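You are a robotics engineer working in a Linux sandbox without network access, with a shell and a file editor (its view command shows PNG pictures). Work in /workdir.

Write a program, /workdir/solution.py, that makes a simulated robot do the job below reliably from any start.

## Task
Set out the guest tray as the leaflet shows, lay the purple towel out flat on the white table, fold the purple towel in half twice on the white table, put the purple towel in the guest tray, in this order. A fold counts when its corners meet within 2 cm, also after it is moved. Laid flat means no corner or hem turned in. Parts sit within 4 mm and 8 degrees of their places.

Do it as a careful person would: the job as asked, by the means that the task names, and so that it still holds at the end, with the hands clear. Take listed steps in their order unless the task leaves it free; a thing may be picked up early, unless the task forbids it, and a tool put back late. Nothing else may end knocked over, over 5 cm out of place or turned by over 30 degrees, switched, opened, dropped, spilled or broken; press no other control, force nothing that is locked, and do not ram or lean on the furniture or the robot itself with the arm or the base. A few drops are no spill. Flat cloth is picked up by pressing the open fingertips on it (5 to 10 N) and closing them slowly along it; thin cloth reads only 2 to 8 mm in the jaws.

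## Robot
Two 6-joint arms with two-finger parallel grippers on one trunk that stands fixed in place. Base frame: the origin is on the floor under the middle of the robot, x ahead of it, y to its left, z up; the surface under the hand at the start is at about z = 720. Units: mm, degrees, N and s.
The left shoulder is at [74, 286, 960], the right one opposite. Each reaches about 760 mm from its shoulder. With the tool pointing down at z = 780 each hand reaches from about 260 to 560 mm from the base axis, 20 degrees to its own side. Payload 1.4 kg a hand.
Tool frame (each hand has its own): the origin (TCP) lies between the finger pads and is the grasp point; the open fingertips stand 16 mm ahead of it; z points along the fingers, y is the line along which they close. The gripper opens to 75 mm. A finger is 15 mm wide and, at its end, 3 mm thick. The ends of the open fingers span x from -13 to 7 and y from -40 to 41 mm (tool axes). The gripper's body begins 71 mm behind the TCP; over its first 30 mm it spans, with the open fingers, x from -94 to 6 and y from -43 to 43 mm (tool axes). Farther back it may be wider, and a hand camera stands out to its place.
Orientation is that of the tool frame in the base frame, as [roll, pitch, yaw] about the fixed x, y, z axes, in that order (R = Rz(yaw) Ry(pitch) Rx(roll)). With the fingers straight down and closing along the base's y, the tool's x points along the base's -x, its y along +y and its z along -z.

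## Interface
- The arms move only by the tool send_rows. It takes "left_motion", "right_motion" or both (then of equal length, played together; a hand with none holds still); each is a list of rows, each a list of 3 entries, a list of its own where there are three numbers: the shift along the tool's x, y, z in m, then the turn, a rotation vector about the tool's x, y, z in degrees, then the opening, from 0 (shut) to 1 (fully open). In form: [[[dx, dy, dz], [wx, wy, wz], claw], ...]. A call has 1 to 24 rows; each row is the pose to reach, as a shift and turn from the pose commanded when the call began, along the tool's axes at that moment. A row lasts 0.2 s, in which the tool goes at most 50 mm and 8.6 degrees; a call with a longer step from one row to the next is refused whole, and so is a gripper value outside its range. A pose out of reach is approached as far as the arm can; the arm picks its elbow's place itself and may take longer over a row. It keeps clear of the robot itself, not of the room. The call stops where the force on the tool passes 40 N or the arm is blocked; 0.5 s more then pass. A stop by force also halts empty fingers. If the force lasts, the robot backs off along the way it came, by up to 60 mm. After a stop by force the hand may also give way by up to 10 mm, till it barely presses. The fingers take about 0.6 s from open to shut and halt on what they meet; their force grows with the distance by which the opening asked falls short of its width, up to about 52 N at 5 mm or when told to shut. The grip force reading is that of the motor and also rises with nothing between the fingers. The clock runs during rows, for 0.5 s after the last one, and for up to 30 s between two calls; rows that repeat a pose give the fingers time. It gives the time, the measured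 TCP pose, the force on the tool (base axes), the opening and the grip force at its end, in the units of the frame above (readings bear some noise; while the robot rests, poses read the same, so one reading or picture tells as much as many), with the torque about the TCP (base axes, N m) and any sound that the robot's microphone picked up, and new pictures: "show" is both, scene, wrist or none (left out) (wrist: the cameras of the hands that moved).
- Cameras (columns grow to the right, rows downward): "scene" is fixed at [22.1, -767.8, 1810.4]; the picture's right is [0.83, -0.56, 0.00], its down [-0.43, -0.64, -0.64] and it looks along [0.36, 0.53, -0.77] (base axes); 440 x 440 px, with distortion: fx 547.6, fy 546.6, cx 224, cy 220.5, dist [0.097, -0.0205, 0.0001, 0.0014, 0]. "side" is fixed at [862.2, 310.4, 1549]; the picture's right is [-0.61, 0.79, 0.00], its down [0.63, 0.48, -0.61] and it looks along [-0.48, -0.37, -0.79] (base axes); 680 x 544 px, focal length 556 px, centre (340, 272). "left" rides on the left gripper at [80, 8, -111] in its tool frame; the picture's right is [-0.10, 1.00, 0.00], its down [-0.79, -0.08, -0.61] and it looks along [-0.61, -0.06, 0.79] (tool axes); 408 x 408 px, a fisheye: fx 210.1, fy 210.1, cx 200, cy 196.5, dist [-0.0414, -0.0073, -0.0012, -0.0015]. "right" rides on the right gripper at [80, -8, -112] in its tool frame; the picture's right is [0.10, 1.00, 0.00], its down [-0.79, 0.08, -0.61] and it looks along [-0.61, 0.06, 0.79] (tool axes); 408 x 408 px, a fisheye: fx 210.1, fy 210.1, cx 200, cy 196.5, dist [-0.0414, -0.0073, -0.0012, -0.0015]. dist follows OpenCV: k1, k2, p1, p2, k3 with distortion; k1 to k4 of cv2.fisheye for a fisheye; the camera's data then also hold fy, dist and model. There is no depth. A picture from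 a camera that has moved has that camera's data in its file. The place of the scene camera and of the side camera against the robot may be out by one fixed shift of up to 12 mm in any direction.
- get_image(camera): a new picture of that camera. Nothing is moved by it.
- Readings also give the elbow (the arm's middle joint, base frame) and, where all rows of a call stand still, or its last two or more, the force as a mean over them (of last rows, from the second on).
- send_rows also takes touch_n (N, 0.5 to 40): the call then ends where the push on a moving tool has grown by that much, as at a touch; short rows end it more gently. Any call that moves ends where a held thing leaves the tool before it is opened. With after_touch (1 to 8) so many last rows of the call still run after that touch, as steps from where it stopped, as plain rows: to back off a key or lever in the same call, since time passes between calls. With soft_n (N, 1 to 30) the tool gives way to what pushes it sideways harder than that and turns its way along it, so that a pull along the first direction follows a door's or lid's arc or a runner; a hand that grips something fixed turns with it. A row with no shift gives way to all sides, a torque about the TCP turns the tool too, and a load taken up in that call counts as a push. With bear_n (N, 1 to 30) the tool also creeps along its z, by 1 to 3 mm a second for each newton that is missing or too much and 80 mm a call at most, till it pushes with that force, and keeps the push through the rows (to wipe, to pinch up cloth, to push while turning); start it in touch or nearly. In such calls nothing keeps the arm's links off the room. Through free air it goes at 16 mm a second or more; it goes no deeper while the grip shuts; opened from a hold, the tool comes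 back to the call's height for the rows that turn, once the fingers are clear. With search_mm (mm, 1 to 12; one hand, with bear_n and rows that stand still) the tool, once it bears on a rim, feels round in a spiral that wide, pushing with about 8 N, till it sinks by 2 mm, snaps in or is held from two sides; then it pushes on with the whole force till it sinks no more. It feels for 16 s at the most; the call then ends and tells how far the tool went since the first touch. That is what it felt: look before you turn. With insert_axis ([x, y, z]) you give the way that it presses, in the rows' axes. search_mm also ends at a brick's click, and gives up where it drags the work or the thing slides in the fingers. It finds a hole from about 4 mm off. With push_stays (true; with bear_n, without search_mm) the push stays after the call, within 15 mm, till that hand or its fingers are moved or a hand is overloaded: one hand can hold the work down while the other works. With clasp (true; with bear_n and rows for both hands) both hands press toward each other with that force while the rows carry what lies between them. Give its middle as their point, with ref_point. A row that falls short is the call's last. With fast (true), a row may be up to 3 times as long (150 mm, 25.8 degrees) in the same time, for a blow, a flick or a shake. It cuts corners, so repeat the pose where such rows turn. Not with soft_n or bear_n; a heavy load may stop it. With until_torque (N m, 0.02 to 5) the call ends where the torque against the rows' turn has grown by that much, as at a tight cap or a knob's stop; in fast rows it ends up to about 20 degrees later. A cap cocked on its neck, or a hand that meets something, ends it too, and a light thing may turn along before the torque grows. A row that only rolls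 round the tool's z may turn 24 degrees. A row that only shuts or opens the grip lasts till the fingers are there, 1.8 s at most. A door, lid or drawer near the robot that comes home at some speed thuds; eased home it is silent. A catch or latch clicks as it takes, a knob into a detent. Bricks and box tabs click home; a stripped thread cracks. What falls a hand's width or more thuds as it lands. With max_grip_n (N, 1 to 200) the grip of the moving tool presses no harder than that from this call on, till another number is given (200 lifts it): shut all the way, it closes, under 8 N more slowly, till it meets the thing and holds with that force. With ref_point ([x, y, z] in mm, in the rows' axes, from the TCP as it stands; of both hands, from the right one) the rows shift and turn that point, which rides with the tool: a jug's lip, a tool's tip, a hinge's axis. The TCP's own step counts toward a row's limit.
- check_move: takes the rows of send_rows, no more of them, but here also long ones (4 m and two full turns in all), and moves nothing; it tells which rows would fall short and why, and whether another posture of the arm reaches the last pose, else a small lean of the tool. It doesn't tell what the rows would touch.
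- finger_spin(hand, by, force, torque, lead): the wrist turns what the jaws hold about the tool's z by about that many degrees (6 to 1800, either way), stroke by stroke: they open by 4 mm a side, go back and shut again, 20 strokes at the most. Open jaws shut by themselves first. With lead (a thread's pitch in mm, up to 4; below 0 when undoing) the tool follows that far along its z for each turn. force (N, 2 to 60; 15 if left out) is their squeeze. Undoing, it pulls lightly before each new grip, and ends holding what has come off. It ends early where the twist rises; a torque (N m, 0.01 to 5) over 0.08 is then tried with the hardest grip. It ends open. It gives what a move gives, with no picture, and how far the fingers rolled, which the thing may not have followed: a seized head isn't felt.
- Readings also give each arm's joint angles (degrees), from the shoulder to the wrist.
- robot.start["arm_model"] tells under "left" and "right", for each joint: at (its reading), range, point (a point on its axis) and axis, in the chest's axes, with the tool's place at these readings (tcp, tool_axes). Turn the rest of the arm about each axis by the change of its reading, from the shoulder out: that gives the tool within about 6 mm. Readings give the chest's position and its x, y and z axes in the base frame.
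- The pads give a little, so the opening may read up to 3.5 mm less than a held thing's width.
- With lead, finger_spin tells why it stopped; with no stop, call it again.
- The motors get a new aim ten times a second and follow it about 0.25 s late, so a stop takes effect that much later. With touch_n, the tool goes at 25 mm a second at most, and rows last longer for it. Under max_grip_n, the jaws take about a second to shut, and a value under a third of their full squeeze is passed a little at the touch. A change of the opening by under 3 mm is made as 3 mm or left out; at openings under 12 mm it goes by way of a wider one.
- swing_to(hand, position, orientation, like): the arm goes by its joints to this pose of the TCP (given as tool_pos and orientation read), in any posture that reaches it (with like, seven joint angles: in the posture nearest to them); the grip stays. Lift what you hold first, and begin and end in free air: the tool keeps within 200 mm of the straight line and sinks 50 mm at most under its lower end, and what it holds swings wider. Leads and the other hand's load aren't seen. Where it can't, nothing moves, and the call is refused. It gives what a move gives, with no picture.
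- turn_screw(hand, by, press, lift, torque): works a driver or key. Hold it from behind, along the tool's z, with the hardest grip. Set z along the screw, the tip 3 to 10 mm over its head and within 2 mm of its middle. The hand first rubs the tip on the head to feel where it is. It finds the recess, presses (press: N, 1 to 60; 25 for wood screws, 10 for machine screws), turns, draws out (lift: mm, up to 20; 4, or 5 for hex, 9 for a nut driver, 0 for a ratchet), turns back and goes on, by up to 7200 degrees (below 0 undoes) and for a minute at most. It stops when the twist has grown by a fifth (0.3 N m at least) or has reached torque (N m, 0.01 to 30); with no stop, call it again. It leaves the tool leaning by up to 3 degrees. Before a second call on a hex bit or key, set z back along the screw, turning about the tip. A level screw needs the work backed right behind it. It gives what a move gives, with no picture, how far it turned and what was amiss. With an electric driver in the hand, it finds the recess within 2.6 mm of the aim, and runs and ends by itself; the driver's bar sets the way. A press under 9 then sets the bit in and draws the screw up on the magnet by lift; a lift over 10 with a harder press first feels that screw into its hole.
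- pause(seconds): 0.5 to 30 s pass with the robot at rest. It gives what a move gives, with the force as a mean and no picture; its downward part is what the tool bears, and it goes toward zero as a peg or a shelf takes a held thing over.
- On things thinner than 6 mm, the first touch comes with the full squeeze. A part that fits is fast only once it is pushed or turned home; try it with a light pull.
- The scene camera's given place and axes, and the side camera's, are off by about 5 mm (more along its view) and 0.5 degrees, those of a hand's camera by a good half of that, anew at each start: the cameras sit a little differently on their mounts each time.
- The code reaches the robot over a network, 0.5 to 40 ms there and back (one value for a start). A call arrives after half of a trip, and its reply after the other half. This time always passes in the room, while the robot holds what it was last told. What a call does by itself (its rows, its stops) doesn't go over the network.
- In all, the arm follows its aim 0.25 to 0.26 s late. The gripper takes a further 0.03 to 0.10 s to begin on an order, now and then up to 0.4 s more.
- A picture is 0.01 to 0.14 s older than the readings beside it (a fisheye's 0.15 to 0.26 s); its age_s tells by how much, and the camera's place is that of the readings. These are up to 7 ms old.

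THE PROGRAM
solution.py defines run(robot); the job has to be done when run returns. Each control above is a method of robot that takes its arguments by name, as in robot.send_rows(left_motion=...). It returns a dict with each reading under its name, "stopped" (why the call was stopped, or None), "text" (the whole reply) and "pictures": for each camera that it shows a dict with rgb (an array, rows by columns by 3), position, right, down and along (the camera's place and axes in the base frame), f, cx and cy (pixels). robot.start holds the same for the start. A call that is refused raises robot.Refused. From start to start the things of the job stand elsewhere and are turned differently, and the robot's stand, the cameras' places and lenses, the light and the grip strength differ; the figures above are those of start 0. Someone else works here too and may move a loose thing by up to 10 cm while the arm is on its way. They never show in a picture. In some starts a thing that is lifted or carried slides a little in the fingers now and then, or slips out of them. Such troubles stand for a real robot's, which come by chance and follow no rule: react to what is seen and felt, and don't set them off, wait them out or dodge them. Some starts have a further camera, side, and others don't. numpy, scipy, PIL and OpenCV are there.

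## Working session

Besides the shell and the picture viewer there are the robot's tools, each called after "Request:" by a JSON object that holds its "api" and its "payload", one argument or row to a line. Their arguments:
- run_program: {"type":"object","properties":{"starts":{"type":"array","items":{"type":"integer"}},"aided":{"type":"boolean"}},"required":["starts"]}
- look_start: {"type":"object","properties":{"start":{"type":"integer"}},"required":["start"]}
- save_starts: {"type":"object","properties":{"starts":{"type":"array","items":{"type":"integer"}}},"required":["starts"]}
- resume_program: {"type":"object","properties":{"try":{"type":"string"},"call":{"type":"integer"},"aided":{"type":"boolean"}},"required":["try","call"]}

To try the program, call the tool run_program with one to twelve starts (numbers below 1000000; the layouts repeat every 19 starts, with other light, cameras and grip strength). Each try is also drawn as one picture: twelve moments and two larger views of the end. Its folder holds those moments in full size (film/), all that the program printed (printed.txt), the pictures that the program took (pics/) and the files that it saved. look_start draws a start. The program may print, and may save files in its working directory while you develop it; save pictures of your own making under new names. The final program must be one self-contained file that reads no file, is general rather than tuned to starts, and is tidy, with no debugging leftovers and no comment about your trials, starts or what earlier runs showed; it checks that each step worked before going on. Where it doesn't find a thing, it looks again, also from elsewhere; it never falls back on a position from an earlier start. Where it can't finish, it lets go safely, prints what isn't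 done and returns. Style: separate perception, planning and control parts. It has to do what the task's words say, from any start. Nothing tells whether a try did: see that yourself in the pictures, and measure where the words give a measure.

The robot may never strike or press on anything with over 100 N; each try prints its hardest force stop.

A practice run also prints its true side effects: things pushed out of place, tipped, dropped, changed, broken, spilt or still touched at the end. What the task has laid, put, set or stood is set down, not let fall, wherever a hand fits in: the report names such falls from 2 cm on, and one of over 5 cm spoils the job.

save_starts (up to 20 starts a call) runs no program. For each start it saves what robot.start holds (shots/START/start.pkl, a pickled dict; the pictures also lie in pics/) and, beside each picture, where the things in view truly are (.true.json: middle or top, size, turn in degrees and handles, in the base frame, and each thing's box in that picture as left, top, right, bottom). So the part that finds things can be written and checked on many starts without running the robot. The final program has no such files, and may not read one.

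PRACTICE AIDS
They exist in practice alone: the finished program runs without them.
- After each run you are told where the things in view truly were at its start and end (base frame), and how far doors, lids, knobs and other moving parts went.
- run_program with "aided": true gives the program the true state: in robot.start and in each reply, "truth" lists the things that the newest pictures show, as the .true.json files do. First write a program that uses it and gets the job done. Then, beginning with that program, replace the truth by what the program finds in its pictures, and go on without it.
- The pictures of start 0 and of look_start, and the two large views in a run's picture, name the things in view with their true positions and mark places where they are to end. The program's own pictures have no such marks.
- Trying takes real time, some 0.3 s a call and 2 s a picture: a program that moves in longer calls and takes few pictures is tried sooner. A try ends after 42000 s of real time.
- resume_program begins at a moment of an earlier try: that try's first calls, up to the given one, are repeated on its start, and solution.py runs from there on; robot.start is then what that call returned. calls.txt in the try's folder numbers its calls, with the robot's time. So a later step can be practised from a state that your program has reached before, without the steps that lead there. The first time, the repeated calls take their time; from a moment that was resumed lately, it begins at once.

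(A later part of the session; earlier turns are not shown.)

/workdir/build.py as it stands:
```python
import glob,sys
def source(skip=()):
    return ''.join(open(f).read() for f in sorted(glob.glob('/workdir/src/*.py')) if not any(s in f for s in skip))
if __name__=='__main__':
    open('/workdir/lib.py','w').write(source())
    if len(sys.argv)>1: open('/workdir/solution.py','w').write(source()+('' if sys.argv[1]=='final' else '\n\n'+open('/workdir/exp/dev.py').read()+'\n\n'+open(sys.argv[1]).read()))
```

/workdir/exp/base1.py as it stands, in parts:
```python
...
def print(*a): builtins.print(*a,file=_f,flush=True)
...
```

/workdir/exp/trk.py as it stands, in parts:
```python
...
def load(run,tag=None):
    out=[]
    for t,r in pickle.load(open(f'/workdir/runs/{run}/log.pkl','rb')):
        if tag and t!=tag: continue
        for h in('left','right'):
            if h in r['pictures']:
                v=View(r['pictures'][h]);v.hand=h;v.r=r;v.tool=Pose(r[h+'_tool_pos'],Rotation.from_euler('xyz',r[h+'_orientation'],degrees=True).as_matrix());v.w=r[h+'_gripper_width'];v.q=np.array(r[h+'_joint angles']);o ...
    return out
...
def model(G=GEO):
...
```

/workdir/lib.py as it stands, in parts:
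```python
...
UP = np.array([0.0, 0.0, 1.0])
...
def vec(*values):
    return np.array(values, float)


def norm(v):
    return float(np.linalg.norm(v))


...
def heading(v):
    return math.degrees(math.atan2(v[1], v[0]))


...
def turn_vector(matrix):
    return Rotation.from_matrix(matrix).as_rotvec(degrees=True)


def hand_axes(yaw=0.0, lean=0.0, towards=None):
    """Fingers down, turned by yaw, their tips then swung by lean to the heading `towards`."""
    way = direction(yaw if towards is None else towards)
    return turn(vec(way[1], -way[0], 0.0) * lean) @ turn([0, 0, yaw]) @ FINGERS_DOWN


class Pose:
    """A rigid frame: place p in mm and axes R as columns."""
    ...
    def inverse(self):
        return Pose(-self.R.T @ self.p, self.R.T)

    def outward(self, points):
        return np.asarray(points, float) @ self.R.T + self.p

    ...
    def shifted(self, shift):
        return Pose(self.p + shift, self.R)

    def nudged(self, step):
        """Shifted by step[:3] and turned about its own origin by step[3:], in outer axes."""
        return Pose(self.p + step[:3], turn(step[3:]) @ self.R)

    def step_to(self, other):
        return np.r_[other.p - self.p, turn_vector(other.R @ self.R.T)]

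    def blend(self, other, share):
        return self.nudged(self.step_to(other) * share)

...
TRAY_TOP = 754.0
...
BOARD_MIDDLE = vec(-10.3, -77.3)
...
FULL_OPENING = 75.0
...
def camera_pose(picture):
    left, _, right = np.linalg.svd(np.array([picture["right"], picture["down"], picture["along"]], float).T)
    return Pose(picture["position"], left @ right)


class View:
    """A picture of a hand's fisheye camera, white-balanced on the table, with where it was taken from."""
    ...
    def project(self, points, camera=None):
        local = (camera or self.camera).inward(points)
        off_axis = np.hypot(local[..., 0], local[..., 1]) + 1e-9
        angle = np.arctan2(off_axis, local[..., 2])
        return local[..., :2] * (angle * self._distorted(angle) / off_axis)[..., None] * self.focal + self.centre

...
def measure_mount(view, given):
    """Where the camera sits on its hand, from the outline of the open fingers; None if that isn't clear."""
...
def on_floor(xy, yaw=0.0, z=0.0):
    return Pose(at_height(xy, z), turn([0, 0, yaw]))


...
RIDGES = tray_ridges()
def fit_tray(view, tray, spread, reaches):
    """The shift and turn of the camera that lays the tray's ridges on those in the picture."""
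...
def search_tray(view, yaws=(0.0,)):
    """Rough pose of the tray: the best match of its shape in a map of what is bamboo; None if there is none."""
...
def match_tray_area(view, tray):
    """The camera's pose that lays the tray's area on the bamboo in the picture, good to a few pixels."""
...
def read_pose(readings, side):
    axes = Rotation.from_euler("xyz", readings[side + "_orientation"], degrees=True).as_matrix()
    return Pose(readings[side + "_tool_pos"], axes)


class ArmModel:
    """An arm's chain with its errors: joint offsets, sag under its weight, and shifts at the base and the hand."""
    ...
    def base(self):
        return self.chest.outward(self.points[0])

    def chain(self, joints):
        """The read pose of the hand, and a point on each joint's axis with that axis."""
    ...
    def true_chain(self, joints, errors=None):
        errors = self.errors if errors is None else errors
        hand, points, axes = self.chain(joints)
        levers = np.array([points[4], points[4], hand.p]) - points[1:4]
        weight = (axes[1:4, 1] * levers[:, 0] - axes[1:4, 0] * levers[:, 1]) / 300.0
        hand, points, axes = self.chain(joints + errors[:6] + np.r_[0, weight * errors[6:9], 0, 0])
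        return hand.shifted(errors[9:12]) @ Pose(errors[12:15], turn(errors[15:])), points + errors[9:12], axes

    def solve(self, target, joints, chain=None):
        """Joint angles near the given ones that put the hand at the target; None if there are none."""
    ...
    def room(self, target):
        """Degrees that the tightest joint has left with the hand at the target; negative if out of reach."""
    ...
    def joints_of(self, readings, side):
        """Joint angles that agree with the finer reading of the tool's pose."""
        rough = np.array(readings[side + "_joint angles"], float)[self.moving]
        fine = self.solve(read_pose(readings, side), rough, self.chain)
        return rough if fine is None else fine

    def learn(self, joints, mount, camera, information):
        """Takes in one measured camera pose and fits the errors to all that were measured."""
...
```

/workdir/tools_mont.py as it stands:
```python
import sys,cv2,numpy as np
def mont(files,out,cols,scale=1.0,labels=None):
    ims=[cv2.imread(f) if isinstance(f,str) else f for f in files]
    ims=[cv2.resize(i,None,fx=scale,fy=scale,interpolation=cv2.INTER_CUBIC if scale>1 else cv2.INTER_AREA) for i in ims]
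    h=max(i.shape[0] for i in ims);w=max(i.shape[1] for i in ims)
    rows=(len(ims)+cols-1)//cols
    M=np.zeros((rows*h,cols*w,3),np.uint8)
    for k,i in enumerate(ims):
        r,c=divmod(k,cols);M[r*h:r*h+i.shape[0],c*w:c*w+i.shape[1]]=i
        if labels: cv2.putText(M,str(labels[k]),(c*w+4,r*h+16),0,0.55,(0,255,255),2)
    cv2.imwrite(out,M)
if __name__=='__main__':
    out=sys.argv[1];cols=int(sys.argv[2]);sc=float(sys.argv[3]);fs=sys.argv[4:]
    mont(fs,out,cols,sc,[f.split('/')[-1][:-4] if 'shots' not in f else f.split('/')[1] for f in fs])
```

```bash
cd /workdir && cat > src/j_control.py <<'E'


# =============================================================================
# Control: moving the true hands through the world
# =============================================================================

MOST_ROWS = 24


class Trouble(Exception):
    """A step did not work."""


def in_steps(start, waypoints, stride=35.0, swing=7.0):
    """Poses for one row each, in straight lines through the waypoints."""
    poses = []
    for goal in waypoints:
        step = start.step_to(goal)
        count = max(1, math.ceil(norm(step[:3]) / stride), math.ceil(norm(step[3:]) / swing))
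        poses += [start.blend(goal, (k + 1) / count) for k in range(count)]
        start = goal
    return poses


class Body:
    """The robot's controls, with its latest readings."""

    def __init__(self, robot):
        self.robot = robot
        self.left, self.right = Arm(self, "left"), Arm(self, "right")
        self.take(robot.start)

    def take(self, readings):
        self.readings = readings
        for arm in (self.left, self.right):
            arm.joints = arm.model.joints_of(readings, arm.side)
            arm.width = float(readings[arm.side + "_gripper_width"])

    def send(self, rows, **options):
        """Sends {arm: [(pose from the commanded one, opening)]}; gives why the call stopped, or None."""
        motions = {arm.side + "_motion": [[(pose.p / 1000).tolist(), turn_vector(pose.R).tolist(),
                                           float(np.clip(opening / FULL_OPENING, 0, 1))] for pose, opening in own]
                   for arm, own in rows.items()}
        self.take(self.robot.send_rows(**motions, **options))
        for arm, own in rows.items():
            arm.opening = own[-1][1]
        return self.readings["stopped"]

    def follow(self, paths, dwell=0, **options):
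        """Takes {arm: [world pose for each row]} together; gives why that stopped early, or None."""
        paths = {arm: list(poses) + [poses[-1]] * dwell for arm, poses in paths.items()}
        while any(paths.values()):
            rows = {arm: arm.rows_for(poses[:MOST_ROWS]) for arm, poses in paths.items()}
            lead = max(len(own) - min(len(paths[arm]), MOST_ROWS) for arm, own in rows.items())
            count = min(max(len(own) for own in rows.values()), MOST_ROWS)
            for arm, own in rows.items():
                own[:0] = [own[0]] * (lead + min(len(paths[arm]), MOST_ROWS) - len(own))
                own += [own[-1]] * count
                paths[arm] = paths[arm][max(count - lead, 0):]
            stopped = self.send({arm: [(pose, arm.opening) for pose in own[:count]] for arm, own in rows.items()}, **options)
            if stopped:
                return stopped
            paths = {arm: poses or [arm.pose] for arm, poses in paths.items()} if any(paths.values()) else {}
        return None

    def move(self, goals, stride=35.0, swing=7.0, **options):
        """Takes {arm: [waypoints]} together in straight lines."""
        return self.follow({arm: in_steps(arm.pose, own, stride, swing) for arm, own in goals.items()}, **options)

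    def settle(self, goals, tolerance=1.0, tries=3, **options):
        """Takes out what the soft joints leave of the way to {arm: pose}."""
        for _ in range(tries):
            off = {arm: [goal] for arm, goal in goals.items() if norm((arm.pose.p - goal.p) * vec(1, 1, 0.5)) > tolerance}
            if off:
                self.move(off, dwell=1, **options)

    def jaws(self, openings, rows=1, **options):
        """Takes the fingers of {arm: opening in mm} there evenly, with the hands at rest."""
        shares = [(k + 1) / rows for k in range(rows)] + [1.0]
        return self.send({arm: [(Pose(), arm.opening + (opening - arm.opening) * share) for share in shares]
                          for arm, opening in openings.items()}, **options)

    def pause(self, seconds):
        self.take(self.robot.pause(seconds=seconds))


class Arm:
    """One arm, spoken to in poses of its true hand in the world."""

    def __init__(self, body, side):
        start = body.robot.start
        self.body, self.side = body, side
        self.model = ArmModel(start, side)
        self.given_mount = read_pose(start, side).inverse() @ camera_pose(start["pictures"][side])
        self.mount = self.given_mount
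        self.mount_errors = []
        self.joints, self.width = None, FULL_OPENING
        self.opening = FULL_OPENING

    @property
    def pose(self):
        return self.model.true_chain(self.joints)[0]

    def rows_for(self, poses):
        """The poses as steps from the hand's read pose, led in by more rows if the first is too far off."""
        origin = self.model.chain(self.joints)[0].inverse()
        joints, rows = self.joints, []
        for pose in poses:
            joints = self.model.solve(pose, joints)
            if joints is None:
                raise Trouble(f"the {self.side} hand can't reach {np.round(pose.p)}")
            rows.append(origin @ self.model.chain(joints)[0])
        return in_steps(Pose(), rows[:1], 48.0, 8.4) + rows[1:]

    def move(self, *waypoints, **options):
        return self.body.move({self: waypoints}, **options)

    def shift(self, shift, **options):
        return self.move(self.pose.shifted(shift), **options)

    def settle(self, goal, **options):
        self.body.settle({self: goal}, **options)

    def jaws(self, opening, **options):
        return self.body.jaws({self: opening}, **options)

    def picture(self):
        picture = self.body.robot.get_image(camera=self.side)["pictures"][self.side]
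        return View(picture, self.pose @ self.mount, self.mount, self.width)

    def learn_mount(self, view):
        errors = measure_mount(view, self.given_mount)
        if errors is not None:
            self.mount_errors.append(errors)
            self.mount = view.mount = self.given_mount.nudged(np.median(self.mount_errors, axis=0))
E
cat > src/k_scene.py <<'E'


# =============================================================================
# The job: finding the tray, and teaching each arm where it truly is
# =============================================================================


class Scene:
    """Where the tray and its board are. Every picture that shows the tray refines the model of its arm."""

    def __init__(self, body):
        self.body = body
        self.tray = self.board = None

    def look(self, arm):
        view = arm.picture()
        fit = fit_tray(view, self.tray, vec(3, 3, 3, 0.6, 0.6, 0.6), (5, 3, 2, 2))
        if fit.share < 0.4 and fit.agreeing < 150 and self._find_moved_tray(view):
            return view
        if fit.agreeing > 60 and fit.share > 0.4:
            view.camera = view.camera.nudged(fit.values)
            arm.model.learn(arm.joints, arm.mount, view.camera, fit.information)
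        return view

    def _find_moved_tray(self, view):
        rough = search_tray(view, self.tray.yaw + np.arange(-30.0, 31.0, 5.0))
        if rough is None:
            return False
        fit = fit_tray(view, rough, vec(15, 15, 1, 0.2, 0.2, 4), (10, 7, 5, 3, 2, 2))
        if fit.agreeing < 150 or fit.share < 0.6:
            return False
        tray = view.camera @ view.camera.nudged(fit.values).inverse() @ rough
        self.tray = on_floor(tray.outward(UP * TRAY_TOP), tray.yaw)
        return True

    def sight_tray(self, arm):
        """Teaches an arm that may still be far off; tells whether its picture showed the tray."""
        view = arm.picture()
        arm.learn_mount(view)
        tray = self.tray or search_tray(view)
        if tray is None:
            return False
        for start in (view.camera, match_tray_area(view, tray)):
            view.camera = start
            for reaches in ((12, 9, 7, 5, 3, 2), (4, 3, 2, 2)):
                fit = fit_tray(view, tray, vec(60, 60, 60, 10, 10, 10), reaches)
                view.camera = view.camera.nudged(fit.values)
            if fit.agreeing > 170 and fit.share > 0.7:
                if self.tray is None:
                    self.tray, self.board = tray, tray @ on_floor(BOARD_MIDDLE)
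                arm.model.learn(arm.joints, arm.mount, view.camera, fit.information)
                return True
        return False

    def find_tray(self):
        left, right = self.body.left, self.body.right
        if self.sight_tray(left) or self.sight_tray(right):
            return
        for y in (-200.0, -350.0, -80.0):
            right.move(Pose((380, y, 980), hand_axes()), dwell=2)
            if self.sight_tray(right):
                return
        raise Trouble("the tray isn't found")

    def teach(self, arm, poses):
        seen = 0
        for pose in poses:
            if arm.model.room(pose) > 5:
                arm.move(pose, dwell=2)
                seen += self.sight_tray(arm)
        if seen < 2:
            raise Trouble(f"the {arm.side} hand's camera doesn't show the tray clearly")
E
cat > exp/dev.py <<'E'
# ---------------------------------------------------------------- development harness
import os, pickle, builtins, traceback
np.set_printoptions(precision=1, suppress=True, linewidth=220)
START = int(os.getcwd().split('start')[-1].split('_')[0]) if 'start' in os.getcwd() else 0
VARIANT = START // 19
_out = open('out.txt', 'w') if 'runs' in os.getcwd() else None
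def say(*a): builtins.print(*a, file=_out, flush=True)
def wall():
    open('.t', 'w').write('x'); return os.stat('.t').st_mtime
class Recorder:
    def __init__(s, robot):
        s.robot = robot; s.start = robot.start; s.Refused = robot.Refused; s.truth = {}; s.n = 0; s.t0 = wall(); s.f = open('log.pkl', 'wb'); s.clock = 0
        s.keep('start', {}, robot.start)
    def keep(s, name, kw, res):
        for t in res.get('truth', []): s.truth[t['name']] = t
        s.clock = res.get('clock', s.clock)
        pickle.dump((name, kw, res), s.f); s.f.flush(); return res
    def __getattr__(s, name):
        def call(**kw):
            s.n += 1
            res = s.keep(name, kw, getattr(s.robot, name)(**kw))
            odd = [f'{k}:{str(v)[:70]}' for k, v in res.items() if ('short' in k or 'sound' in k or 'reach' in k) and v]
            if res.get('stopped') or odd: say(f'   #{s.n} t={s.clock}', (res.get('stopped') or '')[:90], odd or '')
            return res
        return call
    def mark(s, *a): say(f'#{s.n} t={s.clock:.0f} w={wall() - s.t0:.0f}', *a)
    def towel(s, tag='', cam=None):
        if cam: s.get_image(camera=cam)
        t = s.truth['purple towel']; C = np.array(t['own_corners'])
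        s.mark('TOWEL', tag, C.astype(int).tolist(), 'sides', np.linalg.norm(C - np.roll(C, -1, 0), axis=1).astype(int), 'top', t['top_z'], 'open', t['lies_open']); return C
E
python build.py && cat > t14.py <<'E'
from lib import *
import pickle
s=pickle.load(open('shots/0/start.pkl','rb'))
for side in('left','right'):
    m=ArmModel(s,side);print(side,m.base)
    for z in(737,800,900,960):
        for lean in(-20,0,15,30,45):
            ok=[r for r in range(120,760,10) if m.room(Pose((60+r,m.base[1],z),hand_axes(0,lean)))>4]
            print(z,lean,(ok[0],ok[-1]) if ok else None,end=' | ')
        print()
    print([y for y in range(-180,180,10) if m.room(Pose((400,m.base[1]+100,850),hand_axes(y)))>4])
E
python t14.py
```

```text
left [ 60.3 300.  919.1]
737 -20 (120, 400) | 737 0 (120, 480) | 737 15 (150, 550) | 737 30 (210, 610) | 737 45 (270, 670) | 
800 -20 (120, 380) | 800 0 (120, 480) | 800 15 (120, 540) | 800 30 (190, 600) | 800 45 (260, 660) | 
900 -20 (120, 300) | 900 0 (120, 440) | 900 15 (120, 510) | 900 30 (120, 580) | 900 45 (130, 650) | 
960 -20 None | 960 0 (120, 390) | 960 15 (120, 490) | 960 30 (120, 560) | 960 45 (120, 630) | 
[-100, -90, -80, -70, -60, -50, -40, -30, -20, -10, 0, 10, 20, 30, 40, 50, 60, 70, 80, 90, 100, 110, 120, 130]
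right [  60.3 -300.   919.1]
737 -20 (120, 400) | 737 0 (120, 480) | 737 15 (150, 550) | 737 30 (210, 610) | 737 45 (270, 670) | 
800 -20 (120, 380) | 800 0 (120, 480) | 800 15 (120, 540) | 800 30 (190, 610) | 800 45 (260, 670) | 
900 -20 (120, 300) | 900 0 (120, 440) | 900 15 (120, 510) | 900 30 (120, 580) | 900 45 (130, 650) | 
960 -20 None | 960 0 (120, 390) | 960 15 (120, 490) | 960 30 (120, 560) | 960 45 (120, 630) | 
[-100, -90, -80, -70, -60, -50, -40, -30, -20, -10, 0, 10, 20, 30, 40, 50, 60, 70, 80, 90, 100, 110, 120, 130]
```

```bash
cd /workdir && python - <<'E'
import re
s=open('src/j_control.py').read()
a=s.index('        paths = {arm: list(poses) + [poses[-1]] * dwell');b=s.index('    def move(self, goals')
s=s[:a]+'''        count = max(len(poses) for poses in paths.values()) + dwell
        paths = {arm: list(poses) + [poses[-1]] * (count - len(poses)) for arm, poses in paths.items()}
        done, stopped = 0, None
        while done < count and not stopped:
            steps = {arm: arm.steps_to(poses[done:done + MOST_ROWS]) for arm, poses in paths.items()}
            lead = max(len(in_steps(Pose(), own[:1], 48.0, 8.4)) for own in steps.values())
            steps = {arm: [Pose().blend(own[0], k / lead) for k in range(1, lead)] + own for arm, own in steps.items()}
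            stopped = self.send({arm: [(step, arm.opening) for step in own[:MOST_ROWS]]
                                 for arm, own in steps.items()}, **options)
            done += MOST_ROWS + 1 - lead
        return stopped

'''+s[b:]
a=s.index('    def rows_for');b=s.index('    def move(self, *way')
s=s[:a]+'''    def steps_to(self, poses):
        """World poses of the true hand as steps from the hand's read pose."""
        origin = self.model.chain(self.joints)[0].inverse()
        joints, steps = self.joints, []
        for pose in poses:
            joints = self.model.solve(pose, joints)
            if joints is None:
                raise Trouble(f"the {self.side} hand can't reach {np.round(pose.p)}")
            steps.append(origin @ self.model.chain(joints)[0])
        return steps

'''+s[b:]
open('src/j_control.py','w').write(s)
E
python build.py; cat > t15.py <<'E'
from lib import *
import json,glob
np.set_printoptions(precision=0,suppress=True,linewidth=200)
for k in range(19):
    T={}
    for f in glob.glob(f'shots/{k}/pics/*.true.json'):
        for t in json.load(open(f))['things']: T[t['name']]=t
    b=np.array(T['green work board']['centre'][:2]);C=np.array(T['purple towel']['own_corners'])[:,:2]
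    far=(C[0]+C[1])/2;near=(C[2]+C[3])/2
    r=[norm(np.array(t['centre'][:2])-(60,-300)) for n,t in T.items() if 'bottle' in n or 'jar' in n or 'soap' in n]
    print(k,'edge x',b[0]-190,'y',b[1]+240,'near',near,round(heading(C[2]-C[3])-90),'far',far,round(heading(C[1]-C[0])-90),'axis',round(heading(far-near)),round(norm(far-near)),'w',round(norm(C[2]-C[3])),round(norm(C[1]-C[0])),'rmax',round(max(r)),'rmin',round(min(r)),'ring',round(norm(b+(106,16)-(60,-300))))
E
python t15.py
```

```text
0 edge x 205.0 y 50.0 near [461. 267.] 15 far [691. 280.] 9 axis 3 230 w 257 271 rmax 478 rmin 219 ring 459
1 edge x 155.0 y 50.0 near [440. 337.] -19 far [638. 219.] -25 axis -31 230 w 258 271 rmax 435 rmin 169 ring 411
2 edge x 155.0 y 0.0 near [458. 286.] -14 far [664. 184.] -20 axis -26 230 w 259 271 rmax 441 rmin 182 ring 398
3 edge x 155.0 y -100.0 near [448. 142.] -8 far [664.  62.] -14 axis -20 230 w 258 272 rmax 500 rmin 239 ring 392
4 edge x 155.0 y 0.0 near [434. 290.] -20 far [628. 166.] -27 axis -33 230 w 257 272 rmax 441 rmin 182 ring 398
5 edge x 155.0 y -50.0 near [426. 240.] -23 far [615. 108.] -29 axis -35 230 w 258 271 rmax 459 rmin 206 ring 392
6 edge x 155.0 y 0.0 near [411. 270.] -12 far [621. 176.] -18 axis -24 230 w 258 271 rmax 441 rmin 182 ring 398
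7 edge x 155.0 y 100.0 near [357. 390.] -19 far [555. 272.] -25 axis -31 230 w 257 272 rmax 421 rmin 171 ring 429
8 edge x 155.0 y 0.0 near [396. 266.] -12 far [608. 172.] -18 axis -24 231 w 258 271 rmax 441 rmin 182 ring 398
9 edge x 255.0 y 100.0 near [468. 394.] -5 far [688. 325.] -11 axis -17 231 w 258 271 rmax 521 rmin 270 ring 522
10 edge x 155.0 y -50.0 near [386. 253.] -21 far [578. 128.] -27 axis -33 230 w 259 271 rmax 459 rmin 206 ring 392
11 edge x 155.0 y 0.0 near [462. 306.] -23 far [651. 174.] -29 axis -35 230 w 258 271 rmax 425 rmin 182 ring 398
12 edge x 155.0 y 0.0 near [416. 264.] -12 far [626. 171.] -18 axis -24 231 w 258 271 rmax 441 rmin 182 ring 398
13 edge x 155.0 y 0.0 near [364. 292.] -19 far [560. 170.] -26 axis -32 230 w 258 272 rmax 451 rmin 182 ring 398
14 edge x 155.0 y 0.0 near [404. 258.] -10 far [618. 172.] -16 axis -22 230 w 259 272 rmax 446 rmin 182 ring 398
15 edge x 205.0 y -50.0 near [470. 215.] -7 far [688. 140.] -13 axis -19 231 w 258 271 rmax 514 rmin 249 ring 442
16 edge x 155.0 y 100.0 near [414. 328.] 4 far [642. 296.] -2 axis -8 230 w 258 271 rmax 434 rmin 171 ring 429
17 edge x 155.0 y -50.0 near [458. 250.] -24 far [644. 114.] -30 axis -36 230 w 258 272 rmax 435 rmin 206 ring 392
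18 edge x 155.0 y 100.0 near [360. 357.] 1 far [586. 312.] -5 axis -11 230 w 258 271 rmax 436 rmin 171 ring 429
```

```bash
cd /workdir && cat >> exp/dev.py <<'E'
def begin(robot, teach=('left', 'right')):
    rec = Recorder(robot); body = Body(rec); scene = Scene(body); L, R = body.left, body.right
    if rec.truth:
        t = rec.truth['bamboo guest tray']['centre']; scene.tray = on_floor(t); scene.board = scene.tray @ on_floor(BOARD_MIDDLE)
    scene.find_tray(); T = scene.tray.p
    def P(x, y, z, *a): return Pose((T[0] + x, T[1] + y, z), hand_axes(*a))
    if 'left' in teach:
        scene.teach(L, [Pose((330, T[1] + 250, 900), hand_axes(-70, 20)), Pose((300, T[1] + 230, 850), hand_axes(-20, 0)), Pose((440, T[1] + 240, 850), hand_axes(20, 15)), Pose((380, T[1] + 260, 900), hand_axes(70, 0))])
    L.move(Pose((330, max(T[1] + 450, 250), 930), hand_axes(0, 10)))
    if 'right' in teach:
        scene.teach(R, [P(0, -120, 930, 0, 10), P(0, -60, 880, -60, 0), P(20, 0, 880, 30, 20), P(-30, 120, 880, 80, 30)])
    rec.mark('taught', L.model.errors, R.model.errors)
    return rec, body, scene, L, R
E
cat > exp/e6.py <<'E'
def run(robot):
    rec, body, scene, L, R = begin(robot)
    T = scene.tray.p
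    R.move(Pose((330, -200, 900), hand_axes(40, 10)))
    def ok(arm, p, *a):
        pose = Pose(p, hand_axes(*a))
        if arm.model.room(pose) < 2: return '-'
        try: st = arm.steps_to(in_steps(arm.pose, [pose], 120, 30))
        except Trouble: return '?'
        r = robot.check_move(**{arm.side + '_motion': [[(s.p / 1000).tolist(), turn_vector(s.R).tolist(), 1.0] for s in st]})
        bad = [v for k, v in r.items() if 'short' in k]
        if bad and VARIANT == 0 and np.random.rand() < .15: say('      ', p, a, str(bad)[:300])
        return 'X' if bad else '.'
    xs = (170, 200, 230, 260, 290)
    if VARIANT == 0:
        for a in ((0, 0), (0, -15), (0, 20), (90, 0), (-70, 0), (45, 0)):
            for z in (740, 860, 940):
                say('L', a, z, ' '.join(f'{y}:' + ''.join(ok(L, (x, y, z), *a) for x in xs) for y in (100, 200, 300, 400)))
    else:
        L.move(Pose((400, 450, 930), hand_axes(0, 10)))
        for a in ((0, 0), (60, 15), (60, 35), (90, 30), (70, 45)):
            for z in (740, 860, 940):
                say('R', a, z, ' '.join(f'{y}:' + ''.join(ok(R, (x, y, z), *a) for x in xs) for y in (-50, 50, 150, 250)))
E
python build.py exp/e6.py
```

```text
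(no output)
```

Request:
{"api": "run_program", "payload": {
  "starts": [7,26],
  "aided": true
}}

```text
start 7: the program crashed; ended at 11 s after 9 calls; force stops 0; side effects: none; picture: runs/007_start7/film.png
truly, at the start (base frame, mm): small shampoo bottle middle [402.0, -365.0, 770.0], turned -173.0 degrees; small conditioner bottle middle [480.0, -265.0, 770.0], turned -84.0 degrees; small body wash bottle middle [480.0, -335.0, 770.0], turned -97.0 degrees; small lotion bottle middle [415.0, -265.0, 770.0], turned -97.0 degrees; china soap dish middle [325.0, -273.0, 736.0], turned -88.0 degrees; guest soap middle [240.0, -345.0, 739.0], turned -92.0 degrees; cotton pad jar middle [337.0, -353.0, 756.0], turned -90.0 degrees; wooden jar lid middle [228.0, -270.0, 737.0], turned -88.0 degrees; purple towel middle [464.0, 329.0, 733.0], its own corners [[498.0, 149.0, 727.0], [612.0, 396.0, 723.0], [398.0, 512.0, 725.0], [316.0, 268.0, 723.0]], 54% lying open; white table top [565.0, -210.0, 720.0], turned -90.0 degrees; guest tray top [355.0, -5.0, 734.0], turned -90.0 degrees; bamboo guest tray middle [355.0, -62.0, 741.0], turned -90.0 degrees; green work board middle [345.0, -140.0, 724.0], turned -90.0 degrees
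truly, at the end (base frame, mm): small shampoo bottle middle [402.0, -365.0, 770.0], turned -173.0 degrees; small conditioner bottle middle [480.0, -265.0, 770.0], turned -84.0 degrees; small body wash bottle middle [480.0, -335.0, 770.0], turned -97.0 degrees; small lotion bottle middle [415.0, -265.0, 770.0], turned -97.0 degrees; china soap dish middle [325.0, -273.0, 736.0], turned -88.0 degrees; guest soap middle [240.0, -345.0, 739.0], turned -92.0 degrees; cotton pad jar middle [337.0, -353.0, 756.0], turned -90.0 degrees; wooden jar lid middle [228.0, -270.0, 737.0], turned -88.0 degrees; purple towel middle [464.0, 329.0, 733.0], its own corners [[498.0, 149.0, 727.0], [612.0, 396.0, 723.0], [398.0, 512.0, 725.0], [316.0, 268.0, 723.0]], 54% lying open; white table top [565.0, -210.0, 720.0], turned -90.0 degrees; guest tray top [355.0, -5.0, 734.0], turned -90.0 degrees; bamboo guest tray middle [355.0, -62.0, 741.0], turned -90.0 degrees; green work board middle [345.0, -140.0, 724.0], turned -90.0 degrees
Traceback (most recent call last):
  File "solution.py", line 753, in run
    rec, body, scene, L, R = begin(robot)
                             ~~~~~^^^^^^^
  File "solution.py", line 744, in begin
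    scene.teach(L, [Pose((330, T[1] + 250, 900), hand_axes(-70, 20)), Pose((300, T[1] + 230, 850), hand_axes(-20, 0)), Pose((440, T[1] + 240, 850), hand_axes(20, 15)), Pose((380, T[1] + 260, 900), hand_axes(70, 0))])
    ~~~~~~~~~~~^^^^^^^^^^^^^^^^^^^^^^^^^^^^^^^^^^^^^^^^^^^^^^^^^^^^^^^^^^^^^^^^^^^^^^^^^^^^^^^^^^^^^^^^^^^^^^^^^^^^^^^^^^^^^^^^^^^^^^^^^^^^^^^^^^^^^^^^^^^^^^^^^^^^^^^^^^^^^^^^^^^^^^^^^^^^^^^^^^^^^^^^^^^^^^^^^^^^^^^^^
  File "solution.py", line 704, in teach
    raise Trouble(f"the {arm.side} hand's camera doesn't show the tray clearly")
<run_path>.Trouble: the left hand's camera doesn't show the tray clearly

start 26: the program crashed; ended at 11 s after 9 calls; force stops 0; side effects: none; picture: runs/007_start26/film.png
truly, at the start (base frame, mm): small shampoo bottle middle [402.0, -365.0, 770.0], turned -173.0 degrees; small conditioner bottle middle [480.0, -265.0, 770.0], turned -84.0 degrees; small body wash bottle middle [480.0, -335.0, 770.0], turned -97.0 degrees; small lotion bottle middle [415.0, -265.0, 770.0], turned -97.0 degrees; china soap dish middle [325.0, -273.0, 736.0], turned -88.0 degrees; guest soap middle [240.0, -345.0, 739.0], turned -92.0 degrees; cotton pad jar middle [337.0, -353.0, 756.0], turned -90.0 degrees; wooden jar lid middle [228.0, -270.0, 737.0], turned -88.0 degrees; purple towel middle [464.0, 329.0, 733.0], its own corners [[498.0, 149.0, 727.0], [612.0, 396.0, 723.0], [398.0, 512.0, 725.0], [316.0, 268.0, 723.0]], 54% lying open; white table top [565.0, -210.0, 720.0], turned -90.0 degrees; guest tray top [355.0, -5.0, 734.0], turned -90.0 degrees; bamboo guest tray middle [355.0, -62.0, 741.0], turned -90.0 degrees; green work board middle [345.0, -140.0, 724.0], turned -90.0 degrees; guest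 tray leaflet middle [671.0, -221.0, 853.0], turned -104.0 degrees
truly, at the end (base frame, mm): small shampoo bottle middle [402.0, -365.0, 770.0], turned -173.0 degrees; small conditioner bottle middle [480.0, -265.0, 770.0], turned -84.0 degrees; small body wash bottle middle [480.0, -335.0, 770.0], turned -97.0 degrees; small lotion bottle middle [415.0, -265.0, 770.0], turned -97.0 degrees; china soap dish middle [325.0, -273.0, 736.0], turned -88.0 degrees; guest soap middle [240.0, -345.0, 739.0], turned -92.0 degrees; cotton pad jar middle [337.0, -353.0, 756.0], turned -90.0 degrees; wooden jar lid middle [228.0, -270.0, 737.0], turned -88.0 degrees; purple towel middle [464.0, 329.0, 733.0], its own corners [[498.0, 149.0, 727.0], [612.0, 396.0, 723.0], [398.0, 512.0, 725.0], [316.0, 268.0, 723.0]], 54% lying open; white table top [565.0, -210.0, 720.0], turned -90.0 degrees; guest tray top [355.0, -5.0, 734.0], turned -90.0 degrees; green work board middle [345.0, -140.0, 724.0], turned -90.0 degrees; bamboo guest tray middle [355.0, -62.0, 741.0], turned -90.0 degrees; guest tray leaflet middle [671.0, -221.0, 853.0], turned -104.0 degrees
Traceback (most recent call last):
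  File "solution.py", line 753, in run
    rec, body, scene, L, R = begin(robot)
                             ~~~~~^^^^^^^
  File "solution.py", line 744, in begin
    scene.teach(L, [Pose((330, T[1] + 250, 900), hand_axes(-70, 20)), Pose((300, T[1] + 230, 850), hand_axes(-20, 0)), Pose((440, T[1] + 240, 850), hand_axes(20, 15)), Pose((380, T[1] + 260, 900), hand_axes(70, 0))])
    ~~~~~~~~~~~^^^^^^^^^^^^^^^^^^^^^^^^^^^^^^^^^^^^^^^^^^^^^^^^^^^^^^^^^^^^^^^^^^^^^^^^^^^^^^^^^^^^^^^^^^^^^^^^^^^^^^^^^^^^^^^^^^^^^^^^^^^^^^^^^^^^^^^^^^^^^^^^^^^^^^^^^^^^^^^^^^^^^^^^^^^^^^^^^^^^^^^^^^^^^^^^^^^^^^^^^
  File "solution.py", line 704, in teach
    raise Trouble(f"the {arm.side} hand's camera doesn't show the tray clearly")
<run_path>.Trouble: the left hand's camera doesn't show the tray clearly
```

```bash
cd /workdir; cat runs/007_start7/out.txt runs/007_start26/out.txt
```

```text
(no output)
```

```bash
cd /workdir && cat >> exp/dev.py <<'E'
def run(robot):
    try: experiment(robot)
    except Exception: say(traceback.format_exc()); builtins.print('failed, see out.txt')
E
sed -i 's/^def run(robot):/def experiment(robot):/' exp/e6.py
cat > dbg.py <<'E'
from lib import *
import pickle,glob
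from tools_mont import mont
np.set_printoptions(precision=1,suppress=True,linewidth=220)
def logs(run):
    f=open(glob.glob(f'/workdir/runs/{run}/log.pkl')[0],'rb');out=[]
    while True:
        try: out.append(pickle.load(f))
        except Exception: return out
class Done(Exception): pass
class Replay:
    Refused=Done
    def __init__(s,run): s.log=logs(run);s.start=s.log[0][2];s.n=0
    def __getattr__(s,name):
        def call(**kw):
            s.n+=1
            if s.n>=len(s.log) or s.log[s.n][0]!=name: raise Done(f'{s.n} {name}')
            return s.log[s.n][2]
        return call
def draw(view,points=None,sc=2,col=(0,255,255),im=None,px=None):
    if im is None: im=cv2.resize(np.clip(view.rgb[...,::-1],0,255).astype(np.uint8),None,fx=sc,fy=sc,interpolation=cv2.INTER_CUBIC)
    if points is not None: px=view.project(np.array(points))
    if px is not None:
        for u in px.reshape(-1,2): cv2.circle(im,(int((u[0]+.5)*sc),int((u[1]+.5)*sc)),1,col,-1)
    return im
E
cat > t16.py <<'E'
from dbg import *
r=Replay('007_start7');body=Body(r);sc=Scene(body);sc.tray=on_floor((355,-62));ims=[]
import lib
ft=lib.fit_tray
def f(view,*a):
    x=ft(view,*a);print(r.n,x.values,x.agreeing,round(x.share,2));return x
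lib.fit_tray=f
for n,(name,kw,res) in enumerate(r.log[1:]):
    if name=='send_rows': body.take(res);r.n+=1
    else:
        L=body.left;pic=L.picture;V=[]
        L.picture=lambda:(V.append(pic()),V[-1])[1];print(sc.sight_tray(L),L.model.errors);L.picture=pic
        ims.append(draw(V[0],sc.tray.outward(RIDGES[0]),1.5)[:450])
mont(ims,'tmp/a.png',3)
E
python t16.py
```

```text
1 [-5.2  2.9 -3.4  0.1 -0.6  2.5] 278 0.84
1 [-0.2  0.1 -0.1 -0.  -0.   0. ] 278 0.84
True [-0.6 -0.6  0.2  0.1  0.4  1.6  1.  -1.3  1.3 -7.6 -0.2 -1.5  0.5  0.   0.1 -0.  -0.1 -0.2]
3 [ 3.9 -0.5  0.8 -0.6  0.7 -0.6] 189 0.65
3 [ 0.2  0.1  0.1 -0.   0.  -0. ] 188 0.65
3 [ 10.2  28.2 -11.4  -2.7   1.1  -1.7] 188 0.65
3 [ 0.9  0.2  0.3  0.   0.1 -0.1] 188 0.65
False [-0.6 -0.6  0.2  0.1  0.4  1.6  1.  -1.3  1.3 -7.6 -0.2 -1.5  0.5  0.   0.1 -0.  -0.1 -0.2]
5 [-2.1  1.6 -1.5 -1.1 -0.2  0.5] 143 0.69
5 [-0.1  0.   0.2  0.  -0.   0. ] 141 0.68
5 [ 9.1 17.  -1.4 -1.7  0.1  0.8] 139 0.67
5 [-0.4 -0.  -0.6 -0.1 -0.   0.1] 139 0.67
False [-0.6 -0.6  0.2  0.1  0.4  1.6  1.  -1.3  1.3 -7.6 -0.2 -1.5  0.5  0.   0.1 -0.  -0.1 -0.2]
7 [-0.2 -1.2  3.  -0.9 -0.4 -0.5] 56 1.0
7 [ 0.1 -0.   0.3  0.1 -0.  -0. ] 56 1.0
7 [-1.6  8.1 -4.1 -0.1 -0.2 -0.3] 54 1.0
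7 [ 0.2 -0.2  0.2  0.1  0.  -0. ] 54 1.0
False [-0.6 -0.6  0.2  0.1  0.4  1.6  1.  -1.3  1.3 -7.6 -0.2 -1.5  0.5  0.   0.1 -0.  -0.1 -0.2]
9 [ 0.7  0.3  0.3 -0.9 -0.4 -0.3] 57 1.0
9 [ 0.3 -0.7  0.3  0.2  0.1 -0. ] 57 1.0
9 [-1.6  3.5 -1.4  0.2  0.2  0.2] 57 1.0
9 [-0.   0.4 -0.  -0.1  0.  -0. ] 57 1.0
False [-0.6 -0.6  0.2  0.1  0.4  1.6  1.  -1.3  1.3 -7.6 -0.2 -1.5  0.5  0.   0.1 -0.  -0.1 -0.2]
```

View /workdir/tmp/a.png

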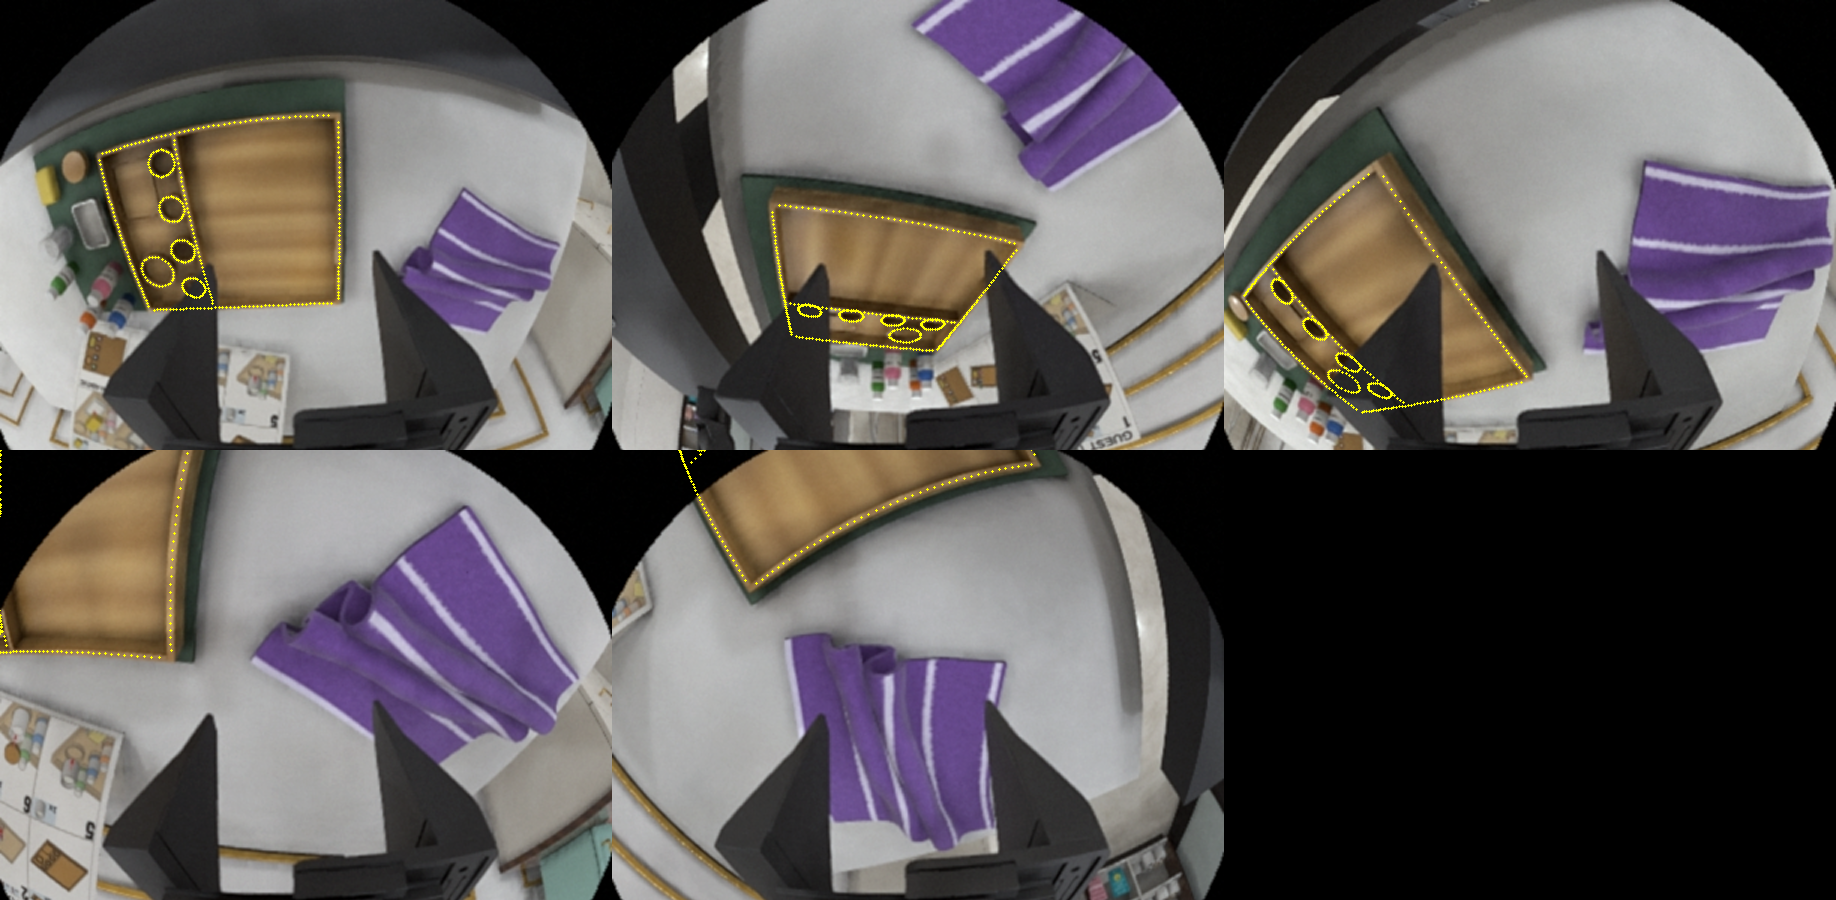

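```bash
cd /workdir && python - <<'E'
s=open('src/k_scene.py').read()
s=s.replace("if fit.agreeing > 170 and fit.share > 0.7:","if fit.agreeing > 130 and fit.share > 0.55:")
s=s.replace("if fit.agreeing > 60 and fit.share > 0.4:","if fit.agreeing > 45 and fit.share > 0.4:")
open('src/k_scene.py','w').write(s)
s=open('exp/dev.py').read()
a=s.index("        scene.teach(L, [Pose((330");b=s.index("    L.move(Pose((330, max")
s=s[:a]+"""        scene.teach(L, [in_reach(L.model, (T[0] + x, T[1] + y, z), yaw, lean) for x, y, z, yaw, lean in ((-20, 150, 890, -70, 10), (70, 130, 860, -20, 15), (20, 110, 900, 50, 0))])
"""+s[b:]
s=s.replace("[P(0, -120, 930, 0, 10), P(0, -60, 880, -60, 0), P(20, 0, 880, 30, 20), P(-30, 120, 880, 80, 30)]","[in_reach(R.model, (T[0] + x, T[1] + y, z), yaw, lean) for x, y, z, yaw, lean in ((0, -120, 930, 0, 10), (0, -60, 880, -60, 0), (20, 0, 880, 30, 20), (-30, 130, 880, 80, 25))]")
open('exp/dev.py','w').write(s)
E
cat > src/h_plan.py <<'E'


# =============================================================================
# Planning
# =============================================================================


def in_reach(model, point, yaw, lean=0.0, towards=None, room=6.0):
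    """The most upright hand at this point that the arm reaches, leaning by at least `lean`."""
    point = np.array(point, float)
    towards = heading(point - model.base) if towards is None else towards
    for amount in np.arange(lean, 56.0, 3.0):
        pose = Pose(point, hand_axes(yaw, amount, towards))
        if model.room(pose) > room:
            break
    return pose
E
python build.py exp/e6.py
```

```text
(no output)
```

Request:
{"api": "run_program", "payload": {
  "starts": [7,26],
  "aided": true
}}

```text
start 7: the program ran to its end; ended at 32 s after 360 calls; force stops 0; side effects: none; picture: runs/008_start7/film.png
truly, at the start (base frame, mm): small shampoo bottle middle [402.0, -365.0, 770.0], turned -173.0 degrees; small conditioner bottle middle [480.0, -265.0, 770.0], turned -84.0 degrees; small body wash bottle middle [480.0, -335.0, 770.0], turned -97.0 degrees; small lotion bottle middle [415.0, -265.0, 770.0], turned -97.0 degrees; china soap dish middle [325.0, -273.0, 736.0], turned -88.0 degrees; guest soap middle [240.0, -345.0, 739.0], turned -92.0 degrees; cotton pad jar middle [337.0, -353.0, 756.0], turned -90.0 degrees; wooden jar lid middle [228.0, -270.0, 737.0], turned -88.0 degrees; purple towel middle [464.0, 329.0, 733.0], its own corners [[498.0, 149.0, 727.0], [612.0, 396.0, 723.0], [398.0, 512.0, 725.0], [316.0, 268.0, 723.0]], 54% lying open; white table top [565.0, -210.0, 720.0], turned -90.0 degrees; guest tray top [355.0, -5.0, 734.0], turned -90.0 degrees; bamboo guest tray middle [355.0, -62.0, 741.0], turned -90.0 degrees; green work board middle [345.0, -140.0, 724.0], turned -90.0 degrees
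truly, at the end (base frame, mm): small shampoo bottle middle [402.0, -365.0, 770.0], turned -173.0 degrees; small conditioner bottle middle [480.0, -265.0, 770.0], turned -84.0 degrees; small body wash bottle middle [480.0, -335.0, 770.0], turned -97.0 degrees; small lotion bottle middle [415.0, -265.0, 770.0], turned -97.0 degrees; china soap dish middle [325.0, -273.0, 736.0], turned -88.0 degrees; guest soap middle [240.0, -345.0, 739.0], turned -92.0 degrees; cotton pad jar middle [337.0, -353.0, 756.0], turned -90.0 degrees; wooden jar lid middle [228.0, -270.0, 737.0], turned -88.0 degrees; purple towel middle [464.0, 329.0, 733.0], its own corners [[498.0, 149.0, 727.0], [612.0, 396.0, 723.0], [398.0, 512.0, 725.0], [316.0, 268.0, 723.0]], 54% lying open; white table top [565.0, -210.0, 720.0], turned -90.0 degrees; guest tray top [355.0, -5.0, 734.0], turned -90.0 degrees; green work board middle [345.0, -140.0, 724.0], turned -90.0 degrees; bamboo guest tray middle [355.0, -62.0, 741.0], turned -90.0 degrees; guest tray leaflet middle [671.0, -221.0, 853.0], turned -104.0 degrees

start 26: the program ran to its end; ended at 29 s after 273 calls; force stops 0; side effects: none; picture: runs/008_start26/film.png
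truly, at the start (base frame, mm): small shampoo bottle middle [402.0, -365.0, 770.0], turned -173.0 degrees; small conditioner bottle middle [480.0, -265.0, 770.0], turned -84.0 degrees; small body wash bottle middle [480.0, -335.0, 770.0], turned -97.0 degrees; small lotion bottle middle [415.0, -265.0, 770.0], turned -97.0 degrees; china soap dish middle [325.0, -273.0, 736.0], turned -88.0 degrees; guest soap middle [240.0, -345.0, 739.0], turned -92.0 degrees; cotton pad jar middle [337.0, -353.0, 756.0], turned -90.0 degrees; wooden jar lid middle [228.0, -270.0, 737.0], turned -88.0 degrees; purple towel middle [464.0, 329.0, 733.0], its own corners [[498.0, 149.0, 727.0], [612.0, 396.0, 723.0], [398.0, 512.0, 725.0], [316.0, 268.0, 723.0]], 54% lying open; white table top [565.0, -210.0, 720.0], turned -90.0 degrees; guest tray top [355.0, -5.0, 734.0], turned -90.0 degrees; bamboo guest tray middle [355.0, -62.0, 741.0], turned -90.0 degrees; green work board middle [345.0, -140.0, 724.0], turned -90.0 degrees; guest tray leaflet middle [671.0, -221.0, 853.0], turned -104.0 degrees
truly, at the end (base frame, mm): small shampoo bottle middle [402.0, -365.0, 770.0], turned -173.0 degrees; small conditioner bottle middle [480.0, -265.0, 770.0], turned -84.0 degrees; small body wash bottle middle [480.0, -335.0, 770.0], turned -97.0 degrees; small lotion bottle middle [415.0, -265.0, 770.0], turned -97.0 degrees; china soap dish middle [325.0, -273.0, 736.0], turned -88.0 degrees; guest soap middle [240.0, -345.0, 739.0], turned -92.0 degrees; cotton pad jar middle [337.0, -353.0, 756.0], turned -90.0 degrees; wooden jar lid middle [228.0, -270.0, 737.0], turned -88.0 degrees; purple towel middle [464.0, 329.0, 733.0], its own corners [[498.0, 149.0, 727.0],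 [612.0, 396.0, 723.0], [398.0, 512.0, 725.0], [316.0, 268.0, 723.0]], 54% lying open; white table top [565.0, -210.0, 720.0], turned -90.0 degrees; guest tray top [355.0, -5.0, 734.0], turned -90.0 degrees; green work board middle [345.0, -140.0, 724.0], turned -90.0 degrees; bamboo guest tray middle [355.0, -62.0, 741.0], turned -90.0 degrees; guest tray leaflet middle [671.0, -221.0, 853.0], turned -104.0 degrees
```

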